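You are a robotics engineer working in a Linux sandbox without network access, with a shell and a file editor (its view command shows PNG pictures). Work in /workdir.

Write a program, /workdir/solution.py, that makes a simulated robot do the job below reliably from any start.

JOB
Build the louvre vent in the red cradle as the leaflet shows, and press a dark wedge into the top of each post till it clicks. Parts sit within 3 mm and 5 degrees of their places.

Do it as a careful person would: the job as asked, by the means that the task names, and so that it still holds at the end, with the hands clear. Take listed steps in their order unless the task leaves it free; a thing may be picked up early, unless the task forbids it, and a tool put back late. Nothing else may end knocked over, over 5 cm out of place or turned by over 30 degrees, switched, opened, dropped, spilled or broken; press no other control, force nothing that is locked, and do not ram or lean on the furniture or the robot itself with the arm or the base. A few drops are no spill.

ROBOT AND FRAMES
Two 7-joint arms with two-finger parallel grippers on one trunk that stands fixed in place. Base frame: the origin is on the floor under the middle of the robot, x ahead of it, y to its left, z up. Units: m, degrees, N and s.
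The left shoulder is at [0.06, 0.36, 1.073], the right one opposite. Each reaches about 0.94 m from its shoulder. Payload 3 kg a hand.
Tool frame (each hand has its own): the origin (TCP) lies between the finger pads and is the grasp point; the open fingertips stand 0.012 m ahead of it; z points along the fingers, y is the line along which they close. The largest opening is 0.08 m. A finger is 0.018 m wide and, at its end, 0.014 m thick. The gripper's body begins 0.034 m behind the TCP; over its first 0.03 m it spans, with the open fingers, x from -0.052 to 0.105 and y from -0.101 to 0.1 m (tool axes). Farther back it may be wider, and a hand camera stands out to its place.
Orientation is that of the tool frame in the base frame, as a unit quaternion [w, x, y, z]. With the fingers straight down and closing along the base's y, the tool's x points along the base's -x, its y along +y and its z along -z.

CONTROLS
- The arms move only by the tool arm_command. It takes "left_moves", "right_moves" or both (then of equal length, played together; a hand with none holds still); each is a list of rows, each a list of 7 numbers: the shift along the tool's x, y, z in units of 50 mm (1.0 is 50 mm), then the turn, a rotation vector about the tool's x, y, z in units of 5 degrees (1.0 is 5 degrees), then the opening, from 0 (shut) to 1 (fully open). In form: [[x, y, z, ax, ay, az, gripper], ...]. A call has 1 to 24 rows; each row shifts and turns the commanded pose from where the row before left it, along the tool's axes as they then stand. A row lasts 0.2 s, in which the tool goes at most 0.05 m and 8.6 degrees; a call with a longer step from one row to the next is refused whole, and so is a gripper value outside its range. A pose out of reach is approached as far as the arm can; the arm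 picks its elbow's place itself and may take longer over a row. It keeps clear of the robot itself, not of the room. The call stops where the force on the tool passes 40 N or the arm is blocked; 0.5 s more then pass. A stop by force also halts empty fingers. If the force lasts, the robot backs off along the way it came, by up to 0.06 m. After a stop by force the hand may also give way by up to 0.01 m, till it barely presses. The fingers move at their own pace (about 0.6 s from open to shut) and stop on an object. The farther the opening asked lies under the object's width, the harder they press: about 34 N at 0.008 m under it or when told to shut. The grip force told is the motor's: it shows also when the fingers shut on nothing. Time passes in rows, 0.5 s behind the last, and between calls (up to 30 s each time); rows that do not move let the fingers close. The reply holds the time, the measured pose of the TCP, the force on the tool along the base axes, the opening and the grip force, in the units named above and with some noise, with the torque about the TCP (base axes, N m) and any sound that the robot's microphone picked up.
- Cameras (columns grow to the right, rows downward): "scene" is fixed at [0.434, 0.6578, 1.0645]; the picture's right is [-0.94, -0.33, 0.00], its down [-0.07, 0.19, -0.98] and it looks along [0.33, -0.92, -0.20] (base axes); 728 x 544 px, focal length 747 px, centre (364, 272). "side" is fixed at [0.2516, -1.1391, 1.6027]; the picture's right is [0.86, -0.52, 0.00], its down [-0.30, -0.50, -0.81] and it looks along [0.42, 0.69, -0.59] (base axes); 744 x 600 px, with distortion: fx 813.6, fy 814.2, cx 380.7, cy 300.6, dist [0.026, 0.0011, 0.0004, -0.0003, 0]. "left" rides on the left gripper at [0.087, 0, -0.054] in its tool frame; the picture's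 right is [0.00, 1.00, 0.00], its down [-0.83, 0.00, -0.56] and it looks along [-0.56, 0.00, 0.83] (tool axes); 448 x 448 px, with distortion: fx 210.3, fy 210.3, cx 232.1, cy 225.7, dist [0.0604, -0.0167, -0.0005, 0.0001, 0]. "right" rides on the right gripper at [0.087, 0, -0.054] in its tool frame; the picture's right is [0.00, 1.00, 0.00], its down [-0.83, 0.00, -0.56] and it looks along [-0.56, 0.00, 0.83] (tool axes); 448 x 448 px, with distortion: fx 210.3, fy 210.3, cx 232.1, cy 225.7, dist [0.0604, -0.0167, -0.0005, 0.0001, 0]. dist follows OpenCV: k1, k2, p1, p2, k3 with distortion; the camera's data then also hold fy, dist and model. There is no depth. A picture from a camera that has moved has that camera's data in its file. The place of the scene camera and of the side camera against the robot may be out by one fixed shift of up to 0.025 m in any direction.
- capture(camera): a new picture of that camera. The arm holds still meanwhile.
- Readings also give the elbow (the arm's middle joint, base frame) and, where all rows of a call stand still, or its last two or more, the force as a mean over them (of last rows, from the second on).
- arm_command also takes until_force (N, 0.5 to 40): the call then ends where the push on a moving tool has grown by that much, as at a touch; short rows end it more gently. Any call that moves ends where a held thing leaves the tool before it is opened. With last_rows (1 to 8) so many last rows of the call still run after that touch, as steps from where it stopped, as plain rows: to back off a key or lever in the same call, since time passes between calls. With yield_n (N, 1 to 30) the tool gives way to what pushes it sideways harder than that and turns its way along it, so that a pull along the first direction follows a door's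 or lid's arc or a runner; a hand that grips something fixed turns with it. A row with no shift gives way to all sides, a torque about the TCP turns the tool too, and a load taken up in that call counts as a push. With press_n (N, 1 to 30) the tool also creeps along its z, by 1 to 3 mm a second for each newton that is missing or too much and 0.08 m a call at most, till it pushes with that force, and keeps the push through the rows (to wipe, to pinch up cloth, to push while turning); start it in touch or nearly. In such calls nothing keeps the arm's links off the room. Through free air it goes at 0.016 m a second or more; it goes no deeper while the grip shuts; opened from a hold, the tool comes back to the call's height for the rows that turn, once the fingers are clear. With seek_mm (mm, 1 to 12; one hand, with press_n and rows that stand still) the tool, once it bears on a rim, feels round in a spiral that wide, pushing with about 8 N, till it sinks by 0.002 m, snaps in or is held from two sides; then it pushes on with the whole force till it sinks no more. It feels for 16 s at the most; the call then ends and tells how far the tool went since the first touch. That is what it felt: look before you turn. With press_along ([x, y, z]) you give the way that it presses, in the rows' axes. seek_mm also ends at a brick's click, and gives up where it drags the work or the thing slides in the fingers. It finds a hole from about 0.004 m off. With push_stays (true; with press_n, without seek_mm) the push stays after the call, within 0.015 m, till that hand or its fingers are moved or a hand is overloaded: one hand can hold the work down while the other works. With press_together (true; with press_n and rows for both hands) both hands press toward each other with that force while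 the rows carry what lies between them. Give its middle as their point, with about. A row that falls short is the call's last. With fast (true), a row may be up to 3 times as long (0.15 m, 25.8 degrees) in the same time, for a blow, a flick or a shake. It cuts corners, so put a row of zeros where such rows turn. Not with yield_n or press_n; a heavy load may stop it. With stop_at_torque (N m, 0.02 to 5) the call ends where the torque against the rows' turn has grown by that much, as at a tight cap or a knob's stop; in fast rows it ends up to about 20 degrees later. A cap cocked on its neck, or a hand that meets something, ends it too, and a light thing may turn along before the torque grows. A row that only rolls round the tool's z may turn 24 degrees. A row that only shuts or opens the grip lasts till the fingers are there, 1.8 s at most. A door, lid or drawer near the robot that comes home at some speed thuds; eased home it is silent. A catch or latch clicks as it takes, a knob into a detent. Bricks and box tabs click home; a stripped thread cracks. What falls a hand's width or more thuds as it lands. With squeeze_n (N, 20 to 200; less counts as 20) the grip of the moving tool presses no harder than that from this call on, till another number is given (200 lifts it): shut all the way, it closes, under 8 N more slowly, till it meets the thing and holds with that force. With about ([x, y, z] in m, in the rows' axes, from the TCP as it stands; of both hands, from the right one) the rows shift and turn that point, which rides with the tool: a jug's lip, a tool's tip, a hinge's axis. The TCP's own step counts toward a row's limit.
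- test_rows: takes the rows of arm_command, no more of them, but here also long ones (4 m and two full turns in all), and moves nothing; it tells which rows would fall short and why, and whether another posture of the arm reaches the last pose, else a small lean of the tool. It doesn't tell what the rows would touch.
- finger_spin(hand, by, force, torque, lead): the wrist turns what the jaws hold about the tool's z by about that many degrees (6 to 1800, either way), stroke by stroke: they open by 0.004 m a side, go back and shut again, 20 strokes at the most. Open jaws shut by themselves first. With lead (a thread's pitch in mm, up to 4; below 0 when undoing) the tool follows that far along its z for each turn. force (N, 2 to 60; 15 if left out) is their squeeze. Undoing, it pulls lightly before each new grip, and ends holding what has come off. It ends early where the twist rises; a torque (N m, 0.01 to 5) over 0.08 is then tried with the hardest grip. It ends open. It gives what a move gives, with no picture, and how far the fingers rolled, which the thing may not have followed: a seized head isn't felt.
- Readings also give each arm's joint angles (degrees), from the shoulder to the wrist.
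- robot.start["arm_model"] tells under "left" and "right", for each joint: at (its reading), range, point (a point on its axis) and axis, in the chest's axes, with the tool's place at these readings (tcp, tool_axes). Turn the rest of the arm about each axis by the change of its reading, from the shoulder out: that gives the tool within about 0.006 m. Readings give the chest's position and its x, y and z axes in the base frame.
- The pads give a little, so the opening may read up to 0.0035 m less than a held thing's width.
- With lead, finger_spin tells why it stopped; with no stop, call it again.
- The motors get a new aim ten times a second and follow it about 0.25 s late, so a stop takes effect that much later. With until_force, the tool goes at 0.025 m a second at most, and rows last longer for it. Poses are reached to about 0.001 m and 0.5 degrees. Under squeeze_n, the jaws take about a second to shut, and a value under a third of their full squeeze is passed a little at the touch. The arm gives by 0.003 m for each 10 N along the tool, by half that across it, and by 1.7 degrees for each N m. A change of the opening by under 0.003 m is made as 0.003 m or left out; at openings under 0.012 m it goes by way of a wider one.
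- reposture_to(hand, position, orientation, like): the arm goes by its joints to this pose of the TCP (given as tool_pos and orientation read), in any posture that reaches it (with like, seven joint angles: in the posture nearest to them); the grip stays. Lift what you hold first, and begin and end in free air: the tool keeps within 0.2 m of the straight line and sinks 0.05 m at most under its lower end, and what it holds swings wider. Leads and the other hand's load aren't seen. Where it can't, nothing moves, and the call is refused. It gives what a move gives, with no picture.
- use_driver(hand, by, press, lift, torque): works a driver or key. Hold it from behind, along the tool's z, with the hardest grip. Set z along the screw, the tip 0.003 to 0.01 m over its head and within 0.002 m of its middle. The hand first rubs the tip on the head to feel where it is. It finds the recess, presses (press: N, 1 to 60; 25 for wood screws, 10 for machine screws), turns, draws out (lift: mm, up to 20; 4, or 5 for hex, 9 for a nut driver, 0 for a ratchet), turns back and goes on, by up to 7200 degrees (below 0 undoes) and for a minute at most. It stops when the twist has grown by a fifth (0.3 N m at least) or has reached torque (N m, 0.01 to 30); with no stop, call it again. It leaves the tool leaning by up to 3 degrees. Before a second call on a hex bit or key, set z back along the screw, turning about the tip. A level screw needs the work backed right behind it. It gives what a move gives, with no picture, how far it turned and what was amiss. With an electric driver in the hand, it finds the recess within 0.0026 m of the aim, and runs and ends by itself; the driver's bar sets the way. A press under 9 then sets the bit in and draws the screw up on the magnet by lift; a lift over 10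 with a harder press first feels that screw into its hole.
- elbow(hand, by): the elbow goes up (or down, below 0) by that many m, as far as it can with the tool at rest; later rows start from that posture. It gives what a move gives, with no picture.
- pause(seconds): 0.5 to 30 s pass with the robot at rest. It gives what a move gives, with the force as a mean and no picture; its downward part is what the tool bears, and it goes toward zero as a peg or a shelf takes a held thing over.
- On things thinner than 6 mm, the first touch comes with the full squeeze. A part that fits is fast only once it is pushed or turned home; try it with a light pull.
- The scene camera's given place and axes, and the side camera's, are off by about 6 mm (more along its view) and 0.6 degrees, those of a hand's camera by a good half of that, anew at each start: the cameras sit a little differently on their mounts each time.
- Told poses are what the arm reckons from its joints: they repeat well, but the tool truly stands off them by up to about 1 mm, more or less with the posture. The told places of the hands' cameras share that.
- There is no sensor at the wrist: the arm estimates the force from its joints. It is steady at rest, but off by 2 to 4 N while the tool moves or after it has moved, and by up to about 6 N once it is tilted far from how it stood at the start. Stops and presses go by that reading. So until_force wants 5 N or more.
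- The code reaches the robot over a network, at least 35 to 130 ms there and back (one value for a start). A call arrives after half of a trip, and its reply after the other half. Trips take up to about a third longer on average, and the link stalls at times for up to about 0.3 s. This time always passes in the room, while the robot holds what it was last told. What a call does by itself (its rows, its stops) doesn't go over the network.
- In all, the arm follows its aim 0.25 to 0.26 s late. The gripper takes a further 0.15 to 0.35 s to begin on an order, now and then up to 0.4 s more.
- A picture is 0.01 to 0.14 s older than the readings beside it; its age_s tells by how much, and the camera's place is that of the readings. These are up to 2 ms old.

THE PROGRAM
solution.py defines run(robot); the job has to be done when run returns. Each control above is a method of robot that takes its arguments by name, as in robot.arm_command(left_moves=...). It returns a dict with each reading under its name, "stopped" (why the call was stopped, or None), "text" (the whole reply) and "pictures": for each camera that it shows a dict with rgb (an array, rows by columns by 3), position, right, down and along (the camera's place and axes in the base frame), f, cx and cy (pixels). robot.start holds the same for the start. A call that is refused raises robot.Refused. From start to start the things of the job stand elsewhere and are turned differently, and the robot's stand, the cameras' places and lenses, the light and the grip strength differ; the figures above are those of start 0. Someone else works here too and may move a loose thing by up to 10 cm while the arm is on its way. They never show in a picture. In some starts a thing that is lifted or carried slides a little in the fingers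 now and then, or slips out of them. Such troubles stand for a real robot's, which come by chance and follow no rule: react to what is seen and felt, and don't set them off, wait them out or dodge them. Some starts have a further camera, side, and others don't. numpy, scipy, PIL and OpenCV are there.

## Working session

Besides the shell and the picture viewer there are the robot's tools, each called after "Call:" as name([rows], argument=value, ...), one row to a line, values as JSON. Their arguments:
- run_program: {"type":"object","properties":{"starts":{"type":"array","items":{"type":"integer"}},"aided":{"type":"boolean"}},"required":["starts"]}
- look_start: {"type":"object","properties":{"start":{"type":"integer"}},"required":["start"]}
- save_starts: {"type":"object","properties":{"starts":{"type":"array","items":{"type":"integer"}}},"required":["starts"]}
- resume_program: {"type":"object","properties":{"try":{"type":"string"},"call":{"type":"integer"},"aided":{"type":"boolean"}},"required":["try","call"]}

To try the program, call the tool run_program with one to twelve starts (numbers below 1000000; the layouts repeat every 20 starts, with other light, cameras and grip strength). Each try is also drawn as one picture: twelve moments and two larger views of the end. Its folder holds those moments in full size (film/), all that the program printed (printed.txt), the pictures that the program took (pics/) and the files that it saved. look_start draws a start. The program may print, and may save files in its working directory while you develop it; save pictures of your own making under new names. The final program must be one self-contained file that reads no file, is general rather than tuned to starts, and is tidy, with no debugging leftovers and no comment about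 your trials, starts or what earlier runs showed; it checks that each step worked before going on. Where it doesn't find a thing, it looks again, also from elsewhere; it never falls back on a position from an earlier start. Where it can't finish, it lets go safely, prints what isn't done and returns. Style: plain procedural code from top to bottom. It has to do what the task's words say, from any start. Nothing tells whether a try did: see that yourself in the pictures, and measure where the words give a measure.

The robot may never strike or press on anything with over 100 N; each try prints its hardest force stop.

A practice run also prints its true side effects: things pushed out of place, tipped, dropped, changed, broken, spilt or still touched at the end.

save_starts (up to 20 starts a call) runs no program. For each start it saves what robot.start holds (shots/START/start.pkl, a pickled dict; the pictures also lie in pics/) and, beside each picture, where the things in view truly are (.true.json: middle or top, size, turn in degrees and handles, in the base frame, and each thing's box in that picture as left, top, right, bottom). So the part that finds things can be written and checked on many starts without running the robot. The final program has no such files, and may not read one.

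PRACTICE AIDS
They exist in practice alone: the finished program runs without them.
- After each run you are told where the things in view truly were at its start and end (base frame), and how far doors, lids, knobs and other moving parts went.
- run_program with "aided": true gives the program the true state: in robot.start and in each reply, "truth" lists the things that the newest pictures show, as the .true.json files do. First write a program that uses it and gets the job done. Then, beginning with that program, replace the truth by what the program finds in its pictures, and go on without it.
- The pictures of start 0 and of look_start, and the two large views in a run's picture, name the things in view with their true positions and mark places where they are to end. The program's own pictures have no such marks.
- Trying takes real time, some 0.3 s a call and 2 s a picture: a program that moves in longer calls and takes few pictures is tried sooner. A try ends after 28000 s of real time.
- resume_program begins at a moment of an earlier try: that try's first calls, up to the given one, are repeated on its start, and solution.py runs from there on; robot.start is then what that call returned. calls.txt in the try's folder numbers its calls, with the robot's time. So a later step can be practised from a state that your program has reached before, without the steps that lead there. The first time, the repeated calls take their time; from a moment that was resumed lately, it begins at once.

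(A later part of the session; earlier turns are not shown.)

```bash
cd /workdir && cat src/3_plan.py src/4_move.py
```

```text
# ---------------------------------------------------------------- choosing grips and routes

DOWN = np.diag([-1.0, 1, -1, 1])
FULL_STRETCH = 0.712  # from the shoulder to the wrist
SYMMETRY = np.array([at(), at(yaw=180)])
PRECARIOUS = 40  # the cost of standing a part on the bench between two grips
BENCH_SPOTS = [at(x, y) for x in (0.64, 0.57, 0.70, 0.76, 0.82) for y in (0, 0.05, -0.05, 0.1, -0.1)]


def grips(yaw, width, points, leans, cost):
    """Grips as (tool pose in the part's frame, width, cost). A lean below 0 lowers the hand's camera."""
    return [(at(*point) @ at(yaw=yaw + flip) @ DOWN @ frame(turn=(0, lean, 0)), width,
             cost + (point[0] / 0.04) ** 2 + (lean / (20 if lean > 0 else 28)) ** 2)
            for point in points for flip in (0, 180) for lean in leans]


def side_grips(yaw, width, places, leans):
    """Grips across a part, with the fingertips just short of its middle plane."""
    return [(at(z=z, yaw=yaw + flip) @ DOWN @ frame(turn=(0, lean, 0)) @ at(z=-0.013 - 0.009 * abs(np.tan(np.radians(lean - 90)))),
             width, 2 * (lean > 0) + ((abs(lean) - 90) / 20) ** 2 + ((z - places[0]) / 0.025) ** 2)
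            for z in places for flip in (0, 180) for lean in leans]


LEANS = (-44, -36, -28, -20, -12, 0, 12, 20, 28, 36)
ALONG_RAIL = (-0.06, -0.04, -0.02, 0, 0.02, 0.04, 0.06)

# Grips from above, with which a part can be seated.
GRIPS = {
    'bottom rail': grips(0, 0.044, [(x, 0, 0.026) for x in ALONG_RAIL], (-8, 0), 0)
    + grips(0, 0.044, [(x, 0, 0.029) for x in ALONG_RAIL], (15, 30, 40), 0),
    'top rail': grips(0, 0.044, [(x, 0, 0.018) for x in ALONG_RAIL], (-8, 0), 0)
    + grips(0, 0.044, [(x, 0, 0.021) for x in ALONG_RAIL], (0, 15, 30, 40), 0.5),
    'slat': grips(90, 0.04, [(0, 0, 0.104)], LEANS, 0) + grips(0, 0.006, [(0, 0, 0.105)], LEANS, 0.5),
    'post': grips(0, 0.044, [(0, 0, 0.094)], LEANS, 0) + grips(0, 0.022, [(0, 0, 0.115)], LEANS, 0.5)
    + grips(90, 0.014, [(0, 0, 0.115)], LEANS, 0.7),
    'wedge': grips(0, 0.02, [(0, 0, 0.032)], LEANS[:-2], 0) + grips(0, 0.02, [(0, 0, 0.032)], LEANS[-2:], 3)
    + grips(90, 0.0066, [(0, 0, 0.032)], LEANS, 4),
}

# Grips on the side of a part that lies flat; it is then held upright for the other hand to take.
SIDE_LEANS = (-120, -105, -90, -75, -60, -45, 75, 90, 105, 120, 135)
SIDE_GRIPS = {
    'slat': side_grips(90, 0.04, (0.045, 0.06, 0.025, 0.008), SIDE_LEANS) + side_grips(0, 0.006, (0.045, 0.06, 0.025, 0.008), SIDE_LEANS),
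    'post': side_grips(0, 0.044, (0.05, 0.03), SIDE_LEANS) + side_grips(90, 0.026, (0.05, 0.03), SIDE_LEANS),
    'wedge': side_grips(0, 0.02, (0.008,), SIDE_LEANS) + side_grips(90, 0.0045, (0.008,), SIDE_LEANS),
}


def posture(hand, tools):
    """With the elbow up: the arm's stretch, the bend of its wrist and the roll of its last joint."""
    z = tools[..., :3, 2]
    line = tools[..., :3, 3] - 0.207 * z - hands[hand]['shoulder']
    forearm = line
    for _ in range(3):
        offset = unit(forearm - z * dot(forearm, z))
        stretch = norm(line - 0.088 * offset, axis=-1, keepdims=True)
        ahead = unit(line - 0.088 * offset)
        droop = np.arccos(np.clip((stretch ** 2 + 0.0476) / (0.7856 * stretch), -1, 1)) + 0.211
        forearm = ahead * np.cos(droop) - unit((0, 0, 1) - ahead * ahead[..., 2:]) * np.sin(droop)
    roll = np.degrees(np.arctan2(dot(offset, tools[..., :3, 1]), -dot(offset, tools[..., :3, 0])))
    roll = ((-roll if hand == 'left' else roll) + 225) % 360 - 225
    return stretch[..., 0], np.degrees(np.arccos(np.clip(dot(forearm, z), -1, 1)))[..., 0], roll[..., 0]


def strain(hand, tools):
    """The cost of holding the tool in these poses; infinite where the arm can't."""
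    stretch, bend, roll = posture(hand, tools)
    cost = (np.maximum(stretch - 0.69, 0) / 0.02) ** 2 + (np.maximum(35 - bend, 0) / 15) ** 2 + 0.3 * (roll / 180) ** 2
    cost += (np.maximum(abs(roll + 45) - 135, 0) / 12) ** 2
    able = (stretch < FULL_STRETCH) & (stretch > 0.3) & (bend > 12) & (bend < 150) & (abs(roll + 45) < 157)
    return np.where(able, cost, np.inf)


def sky(but=()):
    """The height above which a hand and its load pass over everything except the leaflet."""
    return heights(blocks_of(fixed_things([*but, 'leaflet'])))[1].max(initial=bench['top'] + 0.13) + 0.018


def rate(hand, name, part, choices, around):
    """For a part in this pose: the cost of each grip, and how wide the fingers can open there."""
    tools = part @ np.array([grip[0] for grip in choices])
    rise = max(0, sky([name]) - heights(part @ SHAPES[kind(name)]['blocks'])[0].min())
    cost = np.maximum(strain(hand, tools), strain(hand, at(z=rise) @ tools)) + [grip[2] for grip in choices]
    cost[tools[:, 2, 2] > -0.6] = np.inf
    for pose in [pose for failed, pose in setbacks if failed == hand]:
        cost += 8 * ((norm((tools - pose)[:, :3, 3], axis=1) < 0.015) & (norm(turn_of(inv(pose) @ tools), axis=1) < 10))
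    openings = np.zeros(len(tools))
    able = np.nonzero(np.isfinite(cost))[0]
    if len(able):
        spares = np.array([0.011, 0.006, 0.003])
        wide = np.array([choices[i][1] for i in able])[:, None] + 2 * spares
        fingers = np.array([tools[i] @ FINGERS[round(opening * 1000)] for i, row in zip(able, wide) for opening in row])
        tight = crowding(clearance(fingers, around), 0.002).reshape(-1, 3) + 0.002 / spares
        cost[able] += tight.min(1) + crowding(clearance(tools[able, None] @ HAND_BLOCKS, around) - 0.002, 0.005)
        openings[able] = np.minimum(wide[np.arange(len(able)), tight.argmin(1)], 0.08)
    return cost, openings


def crowding(gap, scale):
    return np.where(gap > 0.0003, scale / np.maximum(gap, 0.0003), np.inf)


def seat_pose(seat, name):
    """A seat is a holder and the number of its hole, or 'bench' and the number of a spot to stand on."""
    holder, number = seat
    if holder == 'bench':
        return at(z=bench['top']) @ BENCH_SPOTS[number]
    return pose_of(holder) @ SEATS[kind(holder), kind(name)][0][number]


def occupant(seat, name):
    """The part of this one's kind that sits in the seat, if any."""
    for other in family(seat[0]):
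        if kind(other) == kind(name) and norm(pose_of(other)[:2, 3] - seat_pose(seat, name)[:2, 3]) < 0.012:
            return other


def free_seats(name):
    holders = [holder for holder in where if (kind(holder), kind(name)) in SEATS and root_of(holder) in ('rack', 'cradle')]
    seats = [(holder, i) for holder in holders for i in range(len(SEATS[kind(holder), kind(name)][0]))]
    return [seat for seat in seats if occupant(seat, name) is None]


def free_spots(name):
    spots = [('bench', i) for i in range(len(BENCH_SPOTS))]
    bodies = np.array([seat_pose(spot, name) for spot in spots])[:, None] @ SHAPES[kind(name)]['blocks']
    return [spot for spot, gap in zip(spots, clearance(bodies, blocks_of(fixed_things([name])))) if gap > 0.025][:3]


def self_clear(name, choices):
    """Those grips in which the part stays clear of the hand's body."""
    bodies = np.array([grip[0] for grip in choices])[:, None] @ HAND_BLOCKS
    return [grip for grip, gap in zip(choices, clearance(bodies, SHAPES[kind(name)]['blocks'])) if gap > 0.003]


def ways(name, goal):
    """The seats open to a part, the cost from each on to the goal, and that of the way through each by hand and grip."""
    choices, around = self_clear(name, GRIPS[kind(name)]), obstacles([name])
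    seats = [goal] + [seat for seat in free_seats(name) if seat != goal and seat[0] != 'top rail'] + free_spots(name)
    costs = np.array([[np.min([rate(hand, name, seat_pose(seat, name) @ twin, choices, around)[0] for twin in SYMMETRY], 0)
                       for hand in hands] for seat in seats])
    hop = (costs[:, None] + costs[None]).min((2, 3)) + [[PRECARIOUS if seat[0] == 'bench' else 5] for seat in seats]
    togo = np.r_[0, np.full(len(seats) - 1, np.inf)]
    for _ in range(3):
        togo = np.minimum(togo, (hop + togo).min(1))
    return seats, togo, costs + togo[:, None, None]


def offering(hand, grip):
    """The cost and the pose of the tool that holds a part upright, in a side grip, for the other hand to take."""
    tools = np.array([at(0.63, 0, sky() + 0.1, yaw) for yaw in range(0, 360, 15)]) @ grip
    cost = strain(hand, tools) + 3 + 3 * tools[:, :2, 2] @ (-0.34, 0.94 * np.sign(hands[hand]['shoulder'][1]))
    return cost.min(), tools[cost.argmin()]


def surroundings(name):
    """All that the fingers must keep clear of when they take a part."""
    giver = where[name][0]
    return np.concatenate([obstacles([name])] + [hand_blocks(hand) for hand in hands if hand == giver])


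def best_grip(name, goal):
    """The cost of a part's cheapest way to its goal seat, and the hand and the grip that it begins with."""
    choices, around, giver = self_clear(name, GRIPS[kind(name)]), surroundings(name), where[name][0]
    onward, options = ways(name, goal)[2], []
    ends = [np.eye(4)] + [END_OVER_END['slat']] * (kind(name) == 'slat' and giver is None)
    for (h, hand), end in itertools.product(enumerate(hands), ends):
        if hand != giver:
            cost = rate(hand, name, pose_of(name) @ end, choices, around)[0] + onward[:, h].min(0)
            options += zip(cost, itertools.repeat(hand), choices, itertools.repeat(end))
        if kind(name) in SIDE_GRIPS and giver is None:
            sides = SIDE_GRIPS[kind(name)]
            cost = rate(hand, name, pose_of(name) @ end, sides, around)[0] + [offering(hand, grip[0])[0] for grip in sides]
            options += zip(cost + 8 + min(onward[:, 1 - h].min(), PRECARIOUS + onward.min()), itertools.repeat(hand), sides, itertools.repeat(end))
    cost, hand, grip, end = min(options, key=lambda option: option[0])
    where[name] = giver, where[name][1] @ end
    return cost, hand, grip


def best_seat(name, goal):
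    """For a part as it is held: the cost of its cheapest way, and the seat, twin pose and opening that it leads through."""
    hand, held = where[name]
    seats, togo, _ = ways(name, goal)
    options = []
    for (seat, onward), twin in itertools.product(zip(seats, togo), SYMMETRY):
        cost, opening = rate(hand, name, seat_pose(seat, name) @ twin, [(inv(held), hands[hand]['width'], 0)], obstacles())
        options.append((cost[0] + onward, seat, twin, opening[0]))
    return min(options, key=lambda option: option[0])


# ---------------------------------------------------------------- moving and looking

def note(reply):
    """Take over the readings of a reply."""
    for hand, state in hands.items():
        w, x, y, z = reply[hand + '_orientation']
        pose = frame(reply[hand + '_tool_pos'])
        pose[:3, :3] = Rotation.from_quat([x, y, z, w]).as_matrix()
        where[hand] = None, pose
        state['opening'], state['force'] = reply[hand + '_opening'], np.array(reply[hand + '_wrist_force'])
        state['joints'] = reply[hand + '_joint angles']
    if reply.get('heard'):
        sounds.append(str(reply['heard']))
    for hand, state in hands.items():
        for name in load_of(hand):
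            if state['opening'] < max(state['width'] - 0.005, state['width'] / 2):
                lose(name)
                raise Trouble(f'the {kind(name)} has slipped out of the fingers')
    return reply


def lose(name):
    """Note that a thing is not where it was thought to be; it is likely to lie below there."""
    lost.add(name)
    if where[name][0] is not None:
        where[name] = None, at(*middle_of(name)[:2, 3], bench['top'])


def other_than(hand):
    return 'left' if hand == 'right' else 'right'


def load_of(hand):
    return family(hand)[1:]


def follow(robot, hand, poses, pace=0.049, **options):
    """Move the tool through the poses; the reply of the last call."""
    rows, last = [], pose_of(hand)
    for pose in poses:
        shift, turn = (inv(last) @ pose)[:3, 3], turn_of(inv(last) @ pose)
        count = int(max(norm(shift) / pace, norm(turn) / 8.5)) + 1
        for i in range(count):
            step = shift @ frame(turn=turn * i / count)[:3, :3]
            rows.append(np.r_[step / count / 0.05, turn / count / 5, hands[hand]['aperture'] / 0.08].tolist())
        last = pose
    for first in range(0, len(rows), 24):
        reply = note(robot.arm_command(**{hand + '_moves': rows[first:first + 24]}, **options))
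        if reply['stopped']:
            break
    return reply


def miss(pose, goal):
    """The distance and the angle between two poses."""
    return norm(pose[:3, 3] - goal[:3, 3]), norm(turn_of(inv(pose) @ goal))


def move(robot, hand, poses, **options):
    """Move through free air to the last of the poses, and check the arrival."""
    for _ in range(2):
        stopped = follow(robot, hand, poses, **options)['stopped']
        if stopped:
            setbacks.append((hand, poses[-1]))
            lost.update({'cradle', 'rack'} & set(where))
            raise Trouble(f'the {hand} hand was stopped: {stopped}')
        distance, angle = miss(pose_of(hand), poses[-1])
        if distance < 0.005 and angle < 2:
            return
        poses = poses[-1:]
    setbacks.append((hand, poses[-1]))
    raise Trouble(f'the {hand} arm fell short')


def creep(robot, hand, poses, force=7):
    """Move slowly through the poses until something is touched; whether it was."""
    for rest in (poses, poses[-1:], poses[-1:]):
        if follow(robot, hand, rest, pace=0.004, until_force=force)['stopped']:
            return True
        if miss(pose_of(hand), poses[-1])[0] < 0.004:
            break
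    return False


def set_fingers(robot, hand, aperture):
    hands[hand]['aperture'] = min(aperture, 0.08)
    return note(robot.arm_command(**{hand + '_moves': [[0, 0, 0, 0, 0, 0, hands[hand]['aperture'] / 0.08]]}))


def bulk_of(hand):
    """The blocks of a hand and its load, in the tool frame."""
    return inv(pose_of(hand)) @ np.concatenate([hand_blocks(hand), blocks_of(load_of(hand))])


def raised(hand, pose, height):
    """The pose lifted until the hand and its load are above the height."""
    return at(z=max(0, height - heights(pose @ bulk_of(hand))[0].min())) @ pose


def swing_and_yaw(pose):
    swing = aimed((0, 0, 0), -pose[:3, 2])
    level = inv(swing) @ pose @ DOWN
    return turn_of(swing), np.degrees(np.arctan2(level[1, 0], level[0, 0]))


def travel(robot, hand, goal, height=0.0):
    """Go up, over everything and down to the goal, turning the way that the last joint allows."""
    start, height = pose_of(hand), max(height, sky())
    (swing, yaw), (last_swing, last_yaw) = swing_and_yaw(start), swing_and_yaw(goal)
    first, last = raised(hand, start, height), raised(hand, goal, height)
    ways = []
    for turn in (last_yaw - yaw + 180) % 360 - 180 + np.array([0, 360, -360]):
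        count = int(max(miss(first, last)[0] / 0.046, np.hypot(turn, norm(last_swing - swing)) / 8)) + 2
        share = np.linspace(0, 1, count)[:, None]
        way = frame(first[:3, 3] + share * (last - first)[:3, 3], swing + share * (last_swing - swing))
        way = way @ frame(turn=(yaw + share * turn) * (0, 0, 1)) @ DOWN
        ways.append((abs(np.diff(posture(hand, way)[2])).max() > 120, count, way))
    way = [raised(hand, pose, height) for pose in min(ways, key=lambda option: option[:2])[2]]
    leaflet, bulk = blocks_of(name for name in where if name == 'leaflet'), bulk_of(hand)
    for pose in way[1:-1]:
        while posture(hand, pose)[0] > FULL_STRETCH or clearance(pose @ bulk[None], leaflet)[0] < 0.02:
            pose[:2, 3] += 0.005 * unit(hands[hand]['shoulder'][:2] - pose[:2, 3])
    ends = [pose for pose, end in ((way[0], start),) if miss(pose, end)[0] > 0.002]
    move(robot, hand, ends + way[1:] + [goal] * int(miss(way[-1], goal)[0] > 0.002))


def park(robot, hand):
    """Take a hand out of the other's way, and unwind its shoulder if that has turned far."""
    state = hands[hand]
    rest = at(0.47, state['shoulder'][1] * 1.25, 1.08) @ DOWN
    if miss(pose_of(hand), rest)[0] > 0.03:
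        travel(robot, hand, rest)
    if max(abs(state['joints'][0]), abs(state['joints'][2])) > 70:
        unwind(robot, hand, rest)


def unwind(robot, hand, pose):
    """Go to a pose in free air by the joints, in a posture like that at the start."""
    x, y, z, w = Rotation.from_matrix(pose[:3, :3]).as_quat()
    try:
        note(robot.reposture_to(hand=hand, position=pose[:3, 3].tolist(), orientation=[w, x, y, z], like=hands[hand]['home']))
    except robot.Refused:
        note(robot.elbow(hand=hand, by=0.2))


def back_off(robot):
    """Lift both hands clear of everything; an arm whose shoulder has turned over is unwound high above the bench."""
    for hand, state in hands.items():
        overturned = abs(state['joints'][0]) > 100 or state['joints'][1] < -45
        clear = raised(hand, pose_of(hand), sky())
        if miss(pose_of(hand), clear)[0] > 0.002:
            follow(robot, hand, [clear], pace=0.02)
        if overturned:
            aside = at(0.47, state['shoulder'][1] * 1.25, 1.1) @ DOWN
            follow(robot, hand, [raised(hand, at(*aside[:2, 3] - clear[:2, 3]) @ clear, sky() + 0.06)])
            unwind(robot, hand, aside)
        else:
            note(robot.elbow(hand=hand, by=0.2))


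def look(robot, hand):
    return develop(robot.capture(camera=hand)['pictures'][hand], hand)
```

```bash
cd /workdir && cat src/5_track.py && sed -n 36,68p src/2_vision.py
```

```text
# ---------------------------------------------------------------- keeping track of things

PLAIN, SURE, DOUBTFUL, ABSENT = 0.75, 0.62, 0.45, 0.3  # merits of a fit
SEAT_BONUS = {'slat': 0.15, 'post': 0.15, 'wedge': 0.28}  # a fit in a seat is less likely to be chance
LOOKOUTS = [('right', at(0.66, -0.30, 1.12)), ('left', at(0.66, 0.20, 1.12)), ('right', at(0.70, -0.05, 1.06)),
            ('left', at(0.68, 0.42, 1.06)), ('right', at(0.70, -0.50, 1.06)), ('left', at(0.66, 0.05, 1.06, -70)),
            ('right', at(0.66, -0.15, 1.06, 70)), ('left', at(0.56, 0.15, 1.04)), ('right', at(0.56, -0.25, 1.04))]


def track(view, name, anywhere=False):
    """Update a thing that rests on the bench, with all it holds; it may have been shifted. Tell the merit."""
    start = where[name]
    if name in FIXTURES:
        where[name] = None, at(*start[1][:2, 3], bench['top'], turn_of(start[1])[2])
        worth = best_fit(view, name, middle_of(name), [(0.003, 0.003, 0.001, 0.3, 0.3, 1), (0.012, 0.012, 0.001, 0.3, 0.3, 5)])
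    elif kind(name) in RESTS:
        worth = fit_loose(view, name, view)
    else:
        worth = best_fit(view, name, middle_of(name), [(0.003, 0.003, 0.003, 2, 2, 2), (0.01, 0.01, 0.008, 6, 6, 6)])
    if worth < SURE or anywhere:
        found, pose = discover(view, name, (start[1], 0.16, 60))
        if found > worth + 0.05:
            worth, where[name] = found, (None, pose)
    if worth < DOUBTFUL:
        where[name] = start
    elif name in FIXTURES:
        bench['top'] += 0.3 * (pose_of(name)[2, 3] - bench['top'])
    return worth


def track_seated(view, name):
    """Update a part that sits in a holder, where it has a little play and may lean."""
    holder, pose = where[name]
    poses = [seat @ twin for seat in SEATS[kind(holder), kind(name)][0] for twin in SYMMETRY]
    where[name] = holder, min(poses, key=lambda seat: norm(seat - pose))
    if 'rail' not in name:
        return best_fit(view, name, pose_of(name), [(0.0003, 0.0003, 0.001, 0.7, 0.7, 0.7), (0.001, 0.001, 0.005, 3, 3, 2)])
    if len(family(name)) > 1:
        return settle(view, name, pose_of(name), (0.0006, 0.0005, 0.0005, 0.3, 0.2, 0.2))
    return best_fit(view, name, pose_of(name), [(0.0006, 0.0005, 0.0005, 0.3, 0.2, 0.2), (0.002, 0.002, 0.004, 3, 2, 1)])


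def track_held(view, name):
    """Update a part in the fingers, where it can slide along the pads, mostly downward, and turn on them."""
    pivot, give = pose_of(where[name][0]), 3 if kind(name) == 'wedge' else 0.6
    upward = pose_of(name)[:3, 2] @ pivot[:3, :3]
    pivot = pivot @ frame(turn=(0, np.degrees(np.arctan2(upward[0], upward[2])), 0))
    return best_fit(view, name, pivot, [(0.0004, 0.0004, 0.0004, 0.3, give, 0.5), (0.0006, 0.0004, 0.006, 0.3, give, 0.5),
                                        (0.005, 0.0006, 0.006, 0.5, 8, 1)])


def which_end_up(view, name):
    """Tell the top of a loose part from its foot: a post's tenon is longer and split there, a wedge is thicker."""
    marks, middle, options = SHAPES[kind(name)]['marks'], END_OVER_END[kind(name)][2, 3] / 2, []
    ends = abs(marks[:, 2] - middle) > 0.85 * middle
    for pose in (pose_of(name), pose_of(name) @ END_OVER_END[kind(name)]):
        put(name, where[name][0], pose)
        settle(view, name, middle_of(name), (0.001, 0.001, 0.001, 1, 2, 1))
        model = model_of([name])
        share = edge_support(view, dict(model, marks=model['marks'][ends], runs=model['runs'][ends]), np.eye(4))[0]
        options.append((share + 0.05 * (not options), where[name]))
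    where[name] = max(options, key=lambda option: option[0])[1]


def observe(robot, hand, name=None, anywhere=False):
    """Look from where the hand is; update the hand's load, and the named thing with its holders."""
    view = look(robot, hand)
    for part in load_of(hand):
        if track_held(view, part) < ABSENT:
            follow(robot, hand, [pose_of(hand)])
    chain = [name] if name in where else []
    while chain and where[chain[0]][0] not in (None, *hands):
        chain.insert(0, where[chain[0]][0])
    for thing in chain:
        if where[thing][0] in hands:
            best_fit(view, thing, middle_of(thing), [(0.003, 0.003, 0.003, 1, 1, 1), (0.008, 0.008, 0.008, 5, 5, 5)])
            continue
        if where[thing][0] is None:
            gone = sight(view, thing) > 0.1 and track(view, thing, anywhere) < DOUBTFUL
        else:
            gone = track_seated(view, thing) < ABSENT and len(family(thing)) == 1 and sight(view, thing) > 0.3
        if gone:
            lose(thing)
            raise Trouble(f'the {kind(thing)} is not where it was')
    return view


def view_from(robot, hand, pose):
    park(robot, other_than(hand))
    if not load_of(hand):
        hands[hand]['aperture'] = 0.08
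    travel(robot, hand, pose @ DOWN)
    view = observe(robot, hand)
    for name in ('cradle', 'rack'):
        if name in where and name not in lost and sight(view, name) > 0.5:
            track(view, name)
    return view


def overlook(point, side=0):
    """A hand and a pose from which it looks down on a point, or slantwise from one side."""
    y = np.clip(point[1] + 0.13 * side, -0.6, 0.6)
    return 'left' if y > 0 else 'right', at(np.clip(point[0] - 0.04, 0.5, 0.74), y, sky() + 0.06, -25 * side)


def locate(view, name, near):
    """How well the picture shows the thing where it fits best, loose or in a seat; and that place."""
    start = where[name]
    worth, pose = discover(view, name, near)
    where[name] = None, pose
    options = [(worth * min(1, 0.4 + sight(view, name)), where[name])]
    for seat in free_seats(name):
        put(name, seat[0], seat_pose(seat, name))
        if merit(view, name) > ABSENT / 2 and kind(name) in RESTS:
            options.append((track_seated(view, name) + SEAT_BONUS[kind(name)], where[name]))
    where[name] = start
    return max(options, key=lambda option: option[0])


def confirm(robot, name, first, near):
    """Look at a find from a second place, and tell its merit; a small loose part has to fit both pictures."""
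    places = [overlook(middle_of(name)[:2, 3], side) for side in (0, 1, -1)]
    apart = [min(0.08, miss(pose @ DOWN @ hands[hand]['eye'], first['camera'])[0]) for hand, pose in places]
    second = view_from(robot, *places[np.argmax(apart)])
    if where[name][0] is not None:
        return track_seated(second, name) + SEAT_BONUS[kind(name)]
    if kind(name) not in RESTS:
        worth, where[name] = locate(second, name, near)
        return worth
    fit_loose(second, name, first)
    settle(first, name, line_of_sight(second, name), (0.0005, 0.0005, 0.002, 1, 1, 0.5))
    views = first, second
    return 0.1 + np.average([merit(view, name) for view in views], weights=[0.01 + sight(view, name) for view in views])


def find(robot, name, views=(), near=None):
    """Look for a thing in these views, then from place after place."""
    start = where[name]
    lookouts = [] if views else [overlook(pose_of(name)[:2, 3], side) for side in (0, 1, -1)]
    lookouts += LOOKOUTS[len(views):]
    while views or lookouts:
        views = views or [view_from(robot, *lookouts.pop(0))]
        worth, where[name], view = max(((*locate(view, name, near), view) for view in views), key=lambda option: option[0])
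        if worth > DOUBTFUL and (worth < PLAIN or kind(name) in RESTS and where[name][0] is None):
            worth = confirm(robot, name, view, near)
        if worth > SURE:
            lost.discard(name)
            return
        where[name], views = start, ()
    raise Trouble(f'the {kind(name)} is not to be found')


def survey(robot):
    """Calibrate both cameras and find the things of the job."""
    views = []
    for hand, pose in LOOKOUTS[:2]:
        for nudge in (at(), at(x=-0.06, z=-0.05), at(x=-0.1, z=-0.1), at(x=0.04, z=-0.1)):
            travel(robot, hand, nudge @ pose @ DOWN)
            view = look(robot, hand)
            if calibrate(view):
                views.append(view)
                break
        else:
            raise Trouble(f"the {hand} hand's camera does not show its fingers")
    where['leaflet'] = None, at(x=1, yaw=-90)
    worth, pose = max((discover(view, 'leaflet', (pose_of('leaflet'), 1, 45)) for view in views), key=lambda option: option[0])
    where['leaflet'] = None, pose
    if worth < DOUBTFUL:
        del where['leaflet']
    for name in ('cradle', 'rack', 'top rail', 'bottom rail'):
        where[name] = None, np.eye(4)
        lost.add(name)
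        for part in ('slat', 'wedge') * (name == 'rack'):
            where.update({f'{part} {i + 1}': ('rack', seat) for i, seat in enumerate(SEATS['rack', part][0])})
        find(robot, name, views)
    bench.update(top=(pose_of('cradle')[2, 3] + pose_of('rack')[2, 3]) / 2, doubt=0.001)
    view = view_from(robot, *overlook(pose_of('rack')[:2, 3]))
    where.update({f'post {i + 1}': ('rack', seat) for i, seat in enumerate(SEATS['rack', 'post'][0])})
    for name in family('rack')[1:]:
        if sight(view, name) > 0.3 and track_seated(view, name) < ABSENT:
            lose(name)
    for name in sorted(lost):
        find(robot, name, [view, *views])
    return {'hand': hand, 'camera': camera, 'lens': lens, 'valid': valid, 'faint': faint, 'distance': distance,
            'light': cv2.GaussianBlur(rgb ** GAMMA, (0, 0), 0.6), 'tint': tint - hands[hand]['green'],
            'screens': np.concatenate([hand_blocks(h)[:8 if h == hand else None] for h in hands])}


def pixels(view, points, poses=np.eye(4)):
    """Columns and rows of points, for one or many poses of them."""
    matrix = view['lens'] @ (inv(view['camera']) @ poses)[..., :3, :]
    spot = matrix @ np.c_[points, np.ones(len(points))].T
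    return spot[..., :2, :] / np.maximum(spot[..., 2:, :], 0.002)


def cells(view, spot):
    rows, columns = view['valid'].shape
    return (np.clip(spot[..., 1, :] + 0.5, 0, rows - 1).astype(int),
            np.clip(spot[..., 0, :] + 0.5, 0, columns - 1).astype(int))


def rays_through(view, rows, columns):
    return np.c_[columns, rows, np.ones(len(rows))] @ (view['camera'][:3, :3] @ inv(view['lens'])).T


def in_sight(view, points, screens):
    seen = view['valid'][cells(view, pixels(view, points))]
    seen[seen] = ~hidden(view['camera'][:3, 3], points[seen], screens)
    return seen


def model_of(names):
    """The shapes of these things as one, in the base frame, with all that can hide it."""
    parts = [(pose_of(name), SHAPES[kind(name)]) for name in names]
    return {'marks': np.concatenate([moved(pose, s['marks']) for pose, s in parts]),
            'runs': np.concatenate([s['runs'] @ pose[:3, :3].T for pose, s in parts]),
```

```bash
cd /workdir && cat src/6_job.py; cat dev/debug.py dev/conf.py dev/brief.sh dev/err.py
```

```text
# ---------------------------------------------------------------- picking up and seating

def pick(robot, name, hand, grip):
    """Take a part with this grip, unless it turns out to lie so differently that a new plan is due."""
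    giver = where[name][0] if where[name][0] in hands else None
    height, expected = max(sky(), heights(blocks_of([name]))[1].max() + 0.02), pose_of(name)
    if not giver:
        park(robot, other_than(hand))
    hands[hand]['aperture'] = rate(hand, name, expected, [grip], surroundings(name))[1][0]
    travel(robot, hand, raised(hand, expected @ grip[0], height), height)
    for first in (True, False):
        view = observe(robot, hand, name, anywhere=first)
        if kind(name) in ('post', 'wedge') and where[name][0] in (None, *hands):
            which_end_up(view, name)
        distance, angle = miss(pose_of(name), expected)
        if distance > 0.02 or angle > 15:
            return
        goal = pose_of(name) @ grip[0]
        hover = raised(hand, goal, heights(blocks_of([name]))[1].max() + 0.015)
        if pose_of(hand)[2, 3] - hover[2, 3] < 0.035:
            break
        move(robot, hand, [at(z=0.03) @ hover, hover])
    if clearance(goal @ bulk_of(hand)[None], surroundings(name))[0] < -0.001:
        setbacks.append((hand, goal))
        return
    move(robot, hand, [at(z=0.03) @ goal])
    dip = 0.009 if grip[0][2, 2] > -0.6 else 0
    if creep(robot, hand, [at(z=0.022) @ goal, at(z=-dip) @ goal], 8) and dip:
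        move(robot, hand, [at(z=0.0005) @ pose_of(hand)])
    high, opening = (pose_of(hand) - goal)[2, 3], hands[hand]['aperture']
    if high < 0.005:
        set_fingers(robot, hand, 0)
    if abs(hands[hand]['opening'] - grip[1]) > 0.003:
        set_fingers(robot, hand, opening)
        move(robot, hand, [at(z=0.04) @ pose_of(hand)], pace=0.02)
        setbacks.append((hand, goal))
        raise Trouble(f'the fingers did not get hold of the {kind(name)}')
    goal = at(z=high * (dip > 0)) @ goal
    where[name] = hand, inv(goal) @ pose_of(name)
    hands[hand]['width'] = grip[1]
    if giver:
        set_fingers(robot, giver, hands[giver]['width'] + 0.02)
        move(robot, giver, [pose_of(giver) @ at(z=-0.14)])
    else:
        move(robot, hand, [at(z=0.01) @ goal, at(z=0.03) @ goal], pace=0.02)


def hold_out(robot, name):
    """Hold a part upright from the side, where the other hand can best take it."""
    hand, held = where[name]
    park(robot, other_than(hand))
    travel(robot, hand, offering(hand, inv(held))[1])
    observe(robot, hand)


def set_down(robot, name):
    """Lay a held part on a free spot of the bench."""
    hand = where[name][0]
    park(robot, other_than(hand))
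    spot = seat_pose((free_spots(name) or [('bench', 0)])[0], name)
    tool = at(*pose_of(hand)[:3, 3], swing_and_yaw(pose_of(hand))[1]) @ DOWN
    travel(robot, hand, raised(hand, at(*(spot - tool @ inv(pose_of(hand)) @ middle_of(name))[:2, 3]) @ tool, sky()))
    drop = heights(pose_of(hand) @ bulk_of(hand))[0].min() - bench['top']
    move(robot, hand, [at(z=0.02 - drop) @ pose_of(hand)])
    creep(robot, hand, [at(z=-0.03) @ pose_of(hand)])
    put(name, None, pose_of(name))
    set_fingers(robot, hand, hands[hand]['width'] + 0.02)
    move(robot, hand, [raised(hand, pose_of(hand), sky())], pace=0.025)


def viewpoint(hand, tool):
    """A pose near the tool's goal from which the hand's camera sees both ends of the cradle past a held rail."""
    eye, bulk, around, cradle = hands[hand]['eye'], bulk_of(hand), obstacles(), pose_of('cradle')
    marks = SHAPES['cradle']['marks']
    ends = moved(cradle, np.concatenate([marks[marks[:, 0] > 0.12], marks[marks[:, 0] < -0.12]]))
    best = -np.inf, tool
    for yaw, x, y, z in itertools.product((0, 90, -90), (-0.04, 0, 0.04, 0.08), (0, -0.14, 0.14), (0, 0.05)):
        pose = cradle @ at(yaw=yaw) @ inv(cradle) @ tool
        pose = raised(hand, frame((pose @ (x, y, 0, 0))[:3] * (1, 1, 0)) @ pose, sky() + z)
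        local = moved(inv(pose @ eye), ends)
        seen = abs(local[:, :2]).max(1) < 0.92 * local[:, 2]
        seen &= ~hidden((pose @ eye)[:3, 3], ends, np.concatenate([pose @ bulk, around]))
        shares = [end.mean() for end in np.array_split(seen, 2)]
        worth = min(shares) + sum(shares) / 4 - abs(y) - 2 * z - abs(x) - 0.05 * strain(hand, pose)
        if worth > best[0] and clearance(pose @ bulk[None], around)[0] > 0.012:
            best = worth, pose
    return best[1]


def feel(robot, hand):
    """Feel round for the hole with the part bearing on its rim."""
    down = (-pose_of(hand)[2, :3]).tolist()
    return note(robot.arm_command(**{hand + '_moves': [[0] * 7] * 5}, press_n=10, seek_mm=3, press_along=down))


def press_home(robot, hand, since):
    """Press straight down, harder each time; whether a click is among the sounds from this one on."""
    def heard():
        return any('snap' in sound or 'click' in sound for sound in sounds[since:])

    floor = at(z=-0.02) @ pose_of(hand)
    for force in (20, 28, 36):
        if not heard():
            follow(robot, hand, [floor], pace=0.002, until_force=force)
    return heard()


def insert(robot, name, seat, twin):
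    """Set the held part into a seat and keep hold of it. False if so much has changed that a new plan is due."""
    (hand, held), holder, expected = where[name], seat[0], seat_pose(seat, name)
    depth = 0 if holder == 'bench' else SEATS[kind(holder), kind(name)][1]

    def tool(lift):
        return at(z=lift) @ seat_pose(seat, name) @ twin @ inv(where[name][1])

    def changed():
        distance, angle = miss(inv(where[name][1]), inv(held))
        return miss(seat_pose(seat, name), expected)[0] > 0.02 or distance > 0.006 or angle > 6

    park(robot, other_than(hand))
    travel(robot, hand, viewpoint(hand, tool(0)) if 'rail' in name else raised(hand, tool(0), sky()))
    observe(robot, hand, holder, anywhere=True)
    if changed():
        return False
    if 'rail' in name:
        travel(robot, hand, tool(depth + 0.022))
    elif pose_of(hand)[2, 3] > tool(depth + 0.04)[2, 3]:
        move(robot, hand, [at(z=pose_of(hand)[2, 3] - tool(0)[2, 3] - 0.005) @ tool(0), tool(depth + 0.022)])
    for aside in (0, 0.001, -0.001):
        observe(robot, hand, holder)
        if changed():
            return False
        since, aim = len(sounds), frame(aside * expected[:3, 1] * (kind(name) == 'wedge'))
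        creep(robot, hand, [aim @ tool(depth + 0.012), aim @ tool(-0.003)])
        if (pose_of(hand) - tool(0))[2, 3] > 0.004 and holder != 'bench':
            feel(robot, hand)
        if holder == 'top rail':
            if (pose_of(hand) - tool(0))[2, 3] < 0.007 and press_home(robot, hand, since):
                clicked.add(name)
                return True
        else:
            observe(robot, hand)
            high = (pose_of(name) - seat_pose(seat, name))[2, 3]
            if high < 0.004 and miss(pose_of(name), seat_pose(seat, name) @ twin)[0] < 0.008:
                return True
        rise = np.clip((tool(depth + 0.022) - pose_of(hand))[2, 3], 0.02, 0.06)
        move(robot, hand, [at(z=rise) @ pose_of(hand)], pace=0.02)
    setbacks.append((hand, tool(0)))
    raise Trouble(f'the {kind(name)} does not go into its seat')


def release(robot, name, seat, twin, opening):
    hand = where[name][0]
    put(name, None if seat[0] == 'bench' else seat[0], seat_pose(seat, name) @ twin)
    set_fingers(robot, hand, opening)
    move(robot, hand, [at(z=0.035) @ pose_of(hand)], pace=0.025)
    observe(robot, hand, name)


def is_in(name, seat):
    """Whether a part, as last seen, is well within its tolerance of the seat."""
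    if where[name][0] != seat[0]:
        return False
    middle = frame(SHAPES[kind(name)]['marks'].mean(0))
    distance, angle = min((miss(middle_of(name), seat_pose(seat, name) @ twin @ middle) for twin in SYMMETRY),
                          key=lambda pair: pair[1])
    if kind(name) == 'wedge':
        return distance < 0.012
    return distance < 0.0028 and angle < (1.5 if 'rail' in name else 4.5)


def sits(name, seat):
    return is_in(name, seat) and (kind(name) != 'wedge' or name in clicked)


def room_for(name, goal):
    """A racked post that keeps the hands from a loose part, and a spot on the bench where it would not."""
    for post in [other for other in family('rack') if kind(other) == 'post']:
        place = where[post]
        for spot in free_spots(post):
            put(post, None, seat_pose(spot, post))
            helps = np.isfinite(best_grip(name, goal)[0])
            where[post] = place
            if helps:
                return post, spot


def advance(robot, name, goal):
    """Do the next thing that brings a part nearer to its goal seat."""
    if where[name][0] in hands:
        cost, seat, twin, opening = best_seat(name, goal)
        if np.isfinite(cost):
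            if insert(robot, name, seat, twin):
                release(robot, name, seat, twin, opening)
            return
        if kind(name) in SIDE_GRIPS and inv(where[name][1])[2, 2] > -0.6:
            hold_out(robot, name)
    cost, hand, grip = best_grip(name, goal)
    if np.isfinite(cost):
        return pick(robot, name, hand, grip)
    if where[name][0] in hands:
        set_down(robot, name)
    elif detour := goal[0] != 'bench' and room_for(name, goal):
        for _ in range(5):
            if where[detour[0]][0] is not None:
                advance(robot, *detour)
        return
    if where[name][0] is None:
        lose(name)
    raise Trouble(f'no arm can bring the {kind(name)} to its seat')


# ---------------------------------------------------------------- the job

STEPS = [('cradle', 'bottom rail'), ('bottom rail', 'slat'), ('bottom rail', 'post'),
         ('bottom rail', 'top rail'), ('top rail', 'wedge')]


def unfilled(holder, part):
    """The holder's seats for this kind of part that are not yet filled, and the parts that are left for them."""
    seats = [(holder, i) for i in range(len(SEATS[holder, part][0]))]
    parts = [name for name in where if kind(name) == part]
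    return ([seat for seat in seats if not any(sits(name, seat) for name in parts)],
            [name for name in parts if not any(sits(name, seat) for seat in seats)])


def next_task(goals, parts):
    """The part and the seat to work on: the seat that is hardest to reach, and a loose part before a racked one."""
    options = [min((best_grip(name, goal)[0] - 30 * (where[name][0] is None), name, goal) for name in parts) for goal in goals]
    return max(options, key=lambda option: option[0] if option[0] < PRECARIOUS else -option[0])[1:]


def fill(robot, holder, part):
    """Fill all the holder's seats for this kind of part, hop by hop, and see that each part sits."""
    task, troubles, shaken = None, 0, False
    for _ in range(80):
        try:
            if shaken:
                shaken = False
                back_off(robot)
            for thing in sorted(lost, key=lambda thing: thing not in FIXTURES):
                find(robot, thing, near=(pose_of(thing), 0.4, 85 if thing in FIXTURES else 180))
            goals, parts = unfilled(holder, part)
            if not goals:
                return
            if task is None or task[1] not in goals:
                task = next_task(goals, parts)
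            advance(robot, *task)
        except Trouble as trouble:
            print(trouble)
            troubles, shaken = troubles + 1, True
            if not any(load_of(hand) for hand in hands):
                task = None
            if troubles > 10:
                break
    raise Trouble(f'the {part} does not come to sit')


def run(robot):
    start = robot.start
    for hand in ('left', 'right'):
        chest = np.array(start['chest position']) + np.array(start['arm_model'][hand]['point'][1]) @ start['chest axes']
        hands[hand] = {'shoulder': chest, 'aperture': 0.08, 'mount': np.eye(4), 'green': np.zeros(3),
                       'home': list(start[hand + '_joint angles'])}
    note(start)
    steps = list(STEPS)
    try:
        survey(robot)
        while steps:
            fill(robot, *steps[0])
            del steps[0]
        print('The vent is built.')
    except (Trouble, robot.Refused) as trouble:
        print(f'Not done, because {trouble}:', ', '.join(f'{part} on {holder}' for holder, part in steps))
    for hand in sorted(hands, key=load_of, reverse=True):
        try:
            for name in load_of(hand):
                set_down(robot, name)
            park(robot, hand)
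        except (Trouble, robot.Refused) as trouble:
            print(trouble)


# ================= development only
import os, pickle, time, copy, traceback
_log = open('log.txt', 'w') if os.path.basename(os.getcwd()) != 'workdir' else None
import builtins
def _p(*a): builtins.print(*a, file=_log, flush=True)
def print(*a, **k): _p('>>>', *a); builtins.print(*a)
_S = {'n': 0, 't': 0, 'call': 0}
def _fmt(P): return '[%.4f %.4f %.4f|%s]' % (*P[:3, 3], ' '.join('%.1f' % a for a in turn_of(P)))
def _wrap(name, after=None, before=None):
    f = globals()[name]
    def g(*a, **k):
        if before: before(*a, **k)
        r = f(*a, **k)
        if after: after(r, *a, **k)
        return r
    globals()[name] = g
def _overlay(v, sc=2):
    im = np.uint8(np.clip(np.maximum(v['light'],0)**(1/2.2), 0, 255))[..., ::-1]
    im = cv2.resize(im, None, fx=sc, fy=sc, interpolation=cv2.INTER_CUBIC)
    names = [n for n in where if n not in hands]
    if names:
        marks, n, l = outline(v, model_of(names), np.eye(4)); ok = v['distance'][(direction_of(n), *cells(v, pixels(v, marks)))] < 1.2
        for p, o in zip(pixels(v, marks).T, ok): cv2.circle(im, tuple(np.round((p + .5) * sc - .5).astype(int)), 1, (0, 255, 255) if o else (255, 0, 255), -1)
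    return im
def _flush():
    if _S.get('view') is not None:
        cv2.imwrite('v%03d.jpg' % _S['vn'], _overlay(_S['view']), [cv2.IMWRITE_JPEG_QUALITY, 88]); _S['view'] = None
class _Robot:
    def __init__(self, r): self.r = r; self.start = r.start; self.Refused = r.Refused
    def drop(self, k):
        hand, left = _S['drop']; rows = k.get(hand + '_moves')
        if rows is None or not load_of(hand): return None
        if 'until_force' in k or 'press_n' in k: _S['drop'] = None; return None
        if left >= len(rows): _S['drop'] = hand, left - len(rows); return None
        _S['drop'] = None; wide = min(1, (hands[hand]['width'] + .008) / .08)
        r = self.r.arm_command(**{hand + '_moves': rows[:left] + [[0] * 6 + [wide]] * 4})
        r = self.r.arm_command(**{hand + '_moves': [[0] * 7]}); _p('>>> TESTDROP', load_of(hand), r[hand + '_tool_pos'])
        return r
    def __getattr__(self, n):
        def call(**k):
            if n != 'test_rows': _flush()
            _S['call'] += 1
            pickle.dump((where, hands, bench, clicked, lost), open('state%03d.pkl' % (_S['call'] - 1), 'wb')) if n == 'capture' else None
            r = self.drop(k) if n == 'arm_command' and _S.get('drop') else None
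            if r is None: r = getattr(self.r, n)(**k)
            _S['t'] = r.get('t', _S['t']); _S['reply'] = r
            if r.get('heard'): _p('      HEARD', r['heard'])
            if n == 'capture':
                _S['pic'] = {a: b for a, b in r['pictures'][k['camera']].items()}
                if r.get('truth') is not None: pickle.dump(r['truth'], open('truth%03d.pkl' % _S['call'], 'wb'))
            return r
        return call
def _look(v, robot, hand):
    _S['view'] = v; _S['vn'] = _S['call']; _p('   look', _S['call'], hand, 't=%.0f' % _S['t'], 'faint %.0f' % v['faint'])
    pickle.dump((_S['pic'], hand), open('pic%03d.pkl' % _S['call'], 'wb'))
_wrap('look', _look)
def _bf0(view, name, *a): _S['before'] = pose_of(name)
def _bf(r, view, name, pivot, spreads):
    if _S.get('quiet'): return
    pivot = np.broadcast_to(pivot, (len(spreads), 4, 4))[0]
    D = inv(pivot) @ pose_of(name) @ inv(_S['before']) @ pivot; m = model_of(shown(name)); e, l, _ = edge_support(view, m, np.eye(4))
    _p('     fit %-11s %.2f (e%.2f c%.2f L%d) d %s mm %s deg' % (name, r, e, colour_support(view, m, np.eye(4)), l, np.round(D[:3, 3] * 1e3, 1), np.round(turn_of(D), 1)))
_wrap('best_fit', _bf, _bf0)
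_wrap('discover', lambda r, view, name, *a: (_S.update(quiet=0), _p('     discover', name, view['hand'], '%.2f' % r[0], _fmt(r[1]))), lambda *a: _S.update(quiet=1))
_wrap('locate', lambda r, view, name, *a: _p('     locate', name, '%.2f' % r[0], r[1][0]))
_wrap('find', None, lambda robot, name, *a, **k: _p('FIND', _S['call'], name))
def _weu0(view, name): _S['z0'] = pose_of(name)[:3, 2]; _S['shares'] = []
_wrap('edge_support', lambda r, *a: _S.get('shares', []).append(round(float(r[0]), 2)))
_wrap('which_end_up', lambda r, view, name: _p('     end_up', _S['shares'], 'FLIP' if pose_of(name)[:3, 2] @ _S['z0'] < 0 else ''), _weu0)
def _follow(r, robot, hand, poses, **k):
    if r['stopped'] or 'until_force' in k or miss(pose_of(hand), poses[-1])[0] > .002:
        _p('    follow', _S['call'], hand, 'err', np.round((pose_of(hand) - poses[-1])[:3, 3] * 1e3, 1), np.round(turn_of(pose_of(hand) @ inv(poses[-1])), 1), 'F', hands[hand]['force'], 'o', hands[hand]['opening'], 'TOUCH' if 'as was asked' in str(r['stopped']) else (r['stopped'] or '')[:150])
_wrap('follow', _follow)
_wrap('travel', lambda r, robot, hand, goal, *a: _p('    travel', _S['call'], hand, np.round(goal[:3, 3], 3), 'q', _S['reply'][hand + '_joint angles'], 'est', np.round(posture(hand, pose_of(hand)), 3)))
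_wrap('pick', None, lambda robot, name, hand, grip: _p('PICK', _S['call'], 't=%.0f' % _S['t'], name, hand, 'w%.0f lean %.0f x%.0f' % (grip[1] * 1e3, np.degrees(np.arctan2(grip[0][2, 0], -grip[0][2, 2])), grip[0][0, 3] * 1e3), 'z%.0f' % (grip[0][2, 3] * 1e3), _fmt(pose_of(name))))
_wrap('confirm', lambda r, *a: _p('     confirm %.2f' % r, _fmt(pose_of(a[1]))))
_wrap('set_down', None, lambda robot, name: _p('SETDOWN', name))
_wrap('insert', None, lambda robot, name, seat, *a: _p('INSERT', _S['call'], 't=%.0f' % _S['t'], name, seat))
_wrap('feel', lambda r, robot, hand, *a: _p('    feel', np.round((pose_of(hand) - _S['f0'])[:3, 3] * 1e3, 1), 'F', hands[hand]['force'], (r['stopped'] or '').split(': ', 1)[-1][:60]), lambda robot, hand, *a: _S.update(f0=pose_of(hand)))
_wrap('set_fingers', lambda r, robot, hand, a: _p('    fingers', hand, a, '->', hands[hand]['opening'], r[hand + '_gripper_force'], hands[hand]['force']))
_wrap('calibrate', lambda r, v: _p('     calibrate', r, _fmt(hands[v['hand']]['mount']), hands[v['hand']]['green']))
def _arm(r, robot, hand, a):
    if a == 0 and _S.get('picking') and _S['drops'] < MAXDROPS and _S['rng'].random() < DROP.get(kind(_S['picking']), 0):
        _S['drop'] = hand, int(_S['rng'].integers(*DROPROWS)); _S['drops'] += 1
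_wrap('set_fingers', _arm)
_wrap('pick', None, lambda robot, name, *a: _S.update(picking=name))
_run = run
def run(robot):
    np.set_printoptions(suppress=True, linewidth=200); t = time.time()
    _S.update(drops=0, rng=np.random.default_rng(SEED + int(robot.start['pictures']['left']['rgb'][::50, ::50].sum())))
    try: _run(_Robot(robot))
    except Exception: print(traceback.format_exc())
    _flush()
    for n in where: _p('  END', n, where[n][0], _fmt(middle_of(n)) if n not in hands else '')
    _p('robot time %.0f real %.0f cpu %.0f calls %d' % (_S['t'], time.time() - t, time.process_time(), _S['call']))

DROP = {}; MAXDROPS = 4; DROPROWS = (3, 8); SEED = 0
#!/bin/bash
# one line per hop
awk '/^PICK/{printf "\n%s %s%s %s %s %s%s",$2,$4,$5,substr($6,1,1),$7,$8,$9;next}
/^INSERT/{printf " >%s%s",$(NF-1),$NF;next}
/feel/{printf " feel%s",substr($0,index($0,"["),index($0,"]")-index($0,"[")+1);next}
/TOUCH/{s=substr($0,index($0,"[")+1);s=substr(s,1,index(s,"]")-1);n=split(s,a," ");printf " T%s",a[3];next}
/HEARD/{printf " *%s*",$2;next}
/^>>>/{printf "\n%s",$0;next}
/^robot time/{printf "\n%s\n",$0}' $1/log.txt | tr -s ' '
# err.py run from to kinds : estimate after each look, less the truth
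exec(open('/workdir/dev/off.py').read())
run=glob.glob('/workdir/runs/*'+sys.argv[1])[-1];a,b=int(sys.argv[2]),int(sys.argv[3]);kinds=sys.argv[4].split(',')
ns=sorted(int(f[-7:-4]) for f in glob.glob(run+'/truth[0-9]*.pkl'))
H={'cradle':.015,'rack':.0143,'bottom rail':.013,'top rail':.01,'slat':.055,'post':.0605,'wedge':.016}
for n,m in zip(ns,ns[1:]):
    if not a<=n<=b: continue
    w0=pickle.load(open(f'{run}/state{n-1:03d}.pkl','rb'))[0];w1=pickle.load(open(f'{run}/state{m-1:03d}.pkl','rb'))[0]
    where.clear();where.update(w1);hand=pickle.load(open(f'{run}/pic{n:03d}.pkl','rb'))[1]
    for k in w0:
        if k in('left','right') or w0[k][0]!=w1[k][0]: where[k]=w0[k]
    T=pickle.load(open(f'{run}/truth{n:03d}.pkl','rb'));out=[]
    for name in where:
        k=kind(name)
        if k not in H or not(k in kinds or name in kinds or where[name][0] in('left','right')): continue
        P=pose_of(name);c=(P@at(z=H[k]))[:3,3];c2=[t for t in T if NAMES.get(t['name'])==k]
        if not c2: continue
        t=min(c2,key=lambda t:norm(c-t['centre']))
        if norm(c-t['centre'])>.04: continue
        tilt=np.degrees(np.arccos(P[2,2]))
        out.append('%s@%s d%s tilt %.0f/%s yaw %.0f'%(name,str(where[name][0])[:3],np.round((c-t['centre'])@at(yaw=t['yaw'])[:3,:3]*1e3,1),tilt,t['tilt'],(np.degrees(np.arctan2(P[1,0],P[0,0]))-t['yaw']+90)%180-90))
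    print(n,hand[0],' | '.join(out))
```

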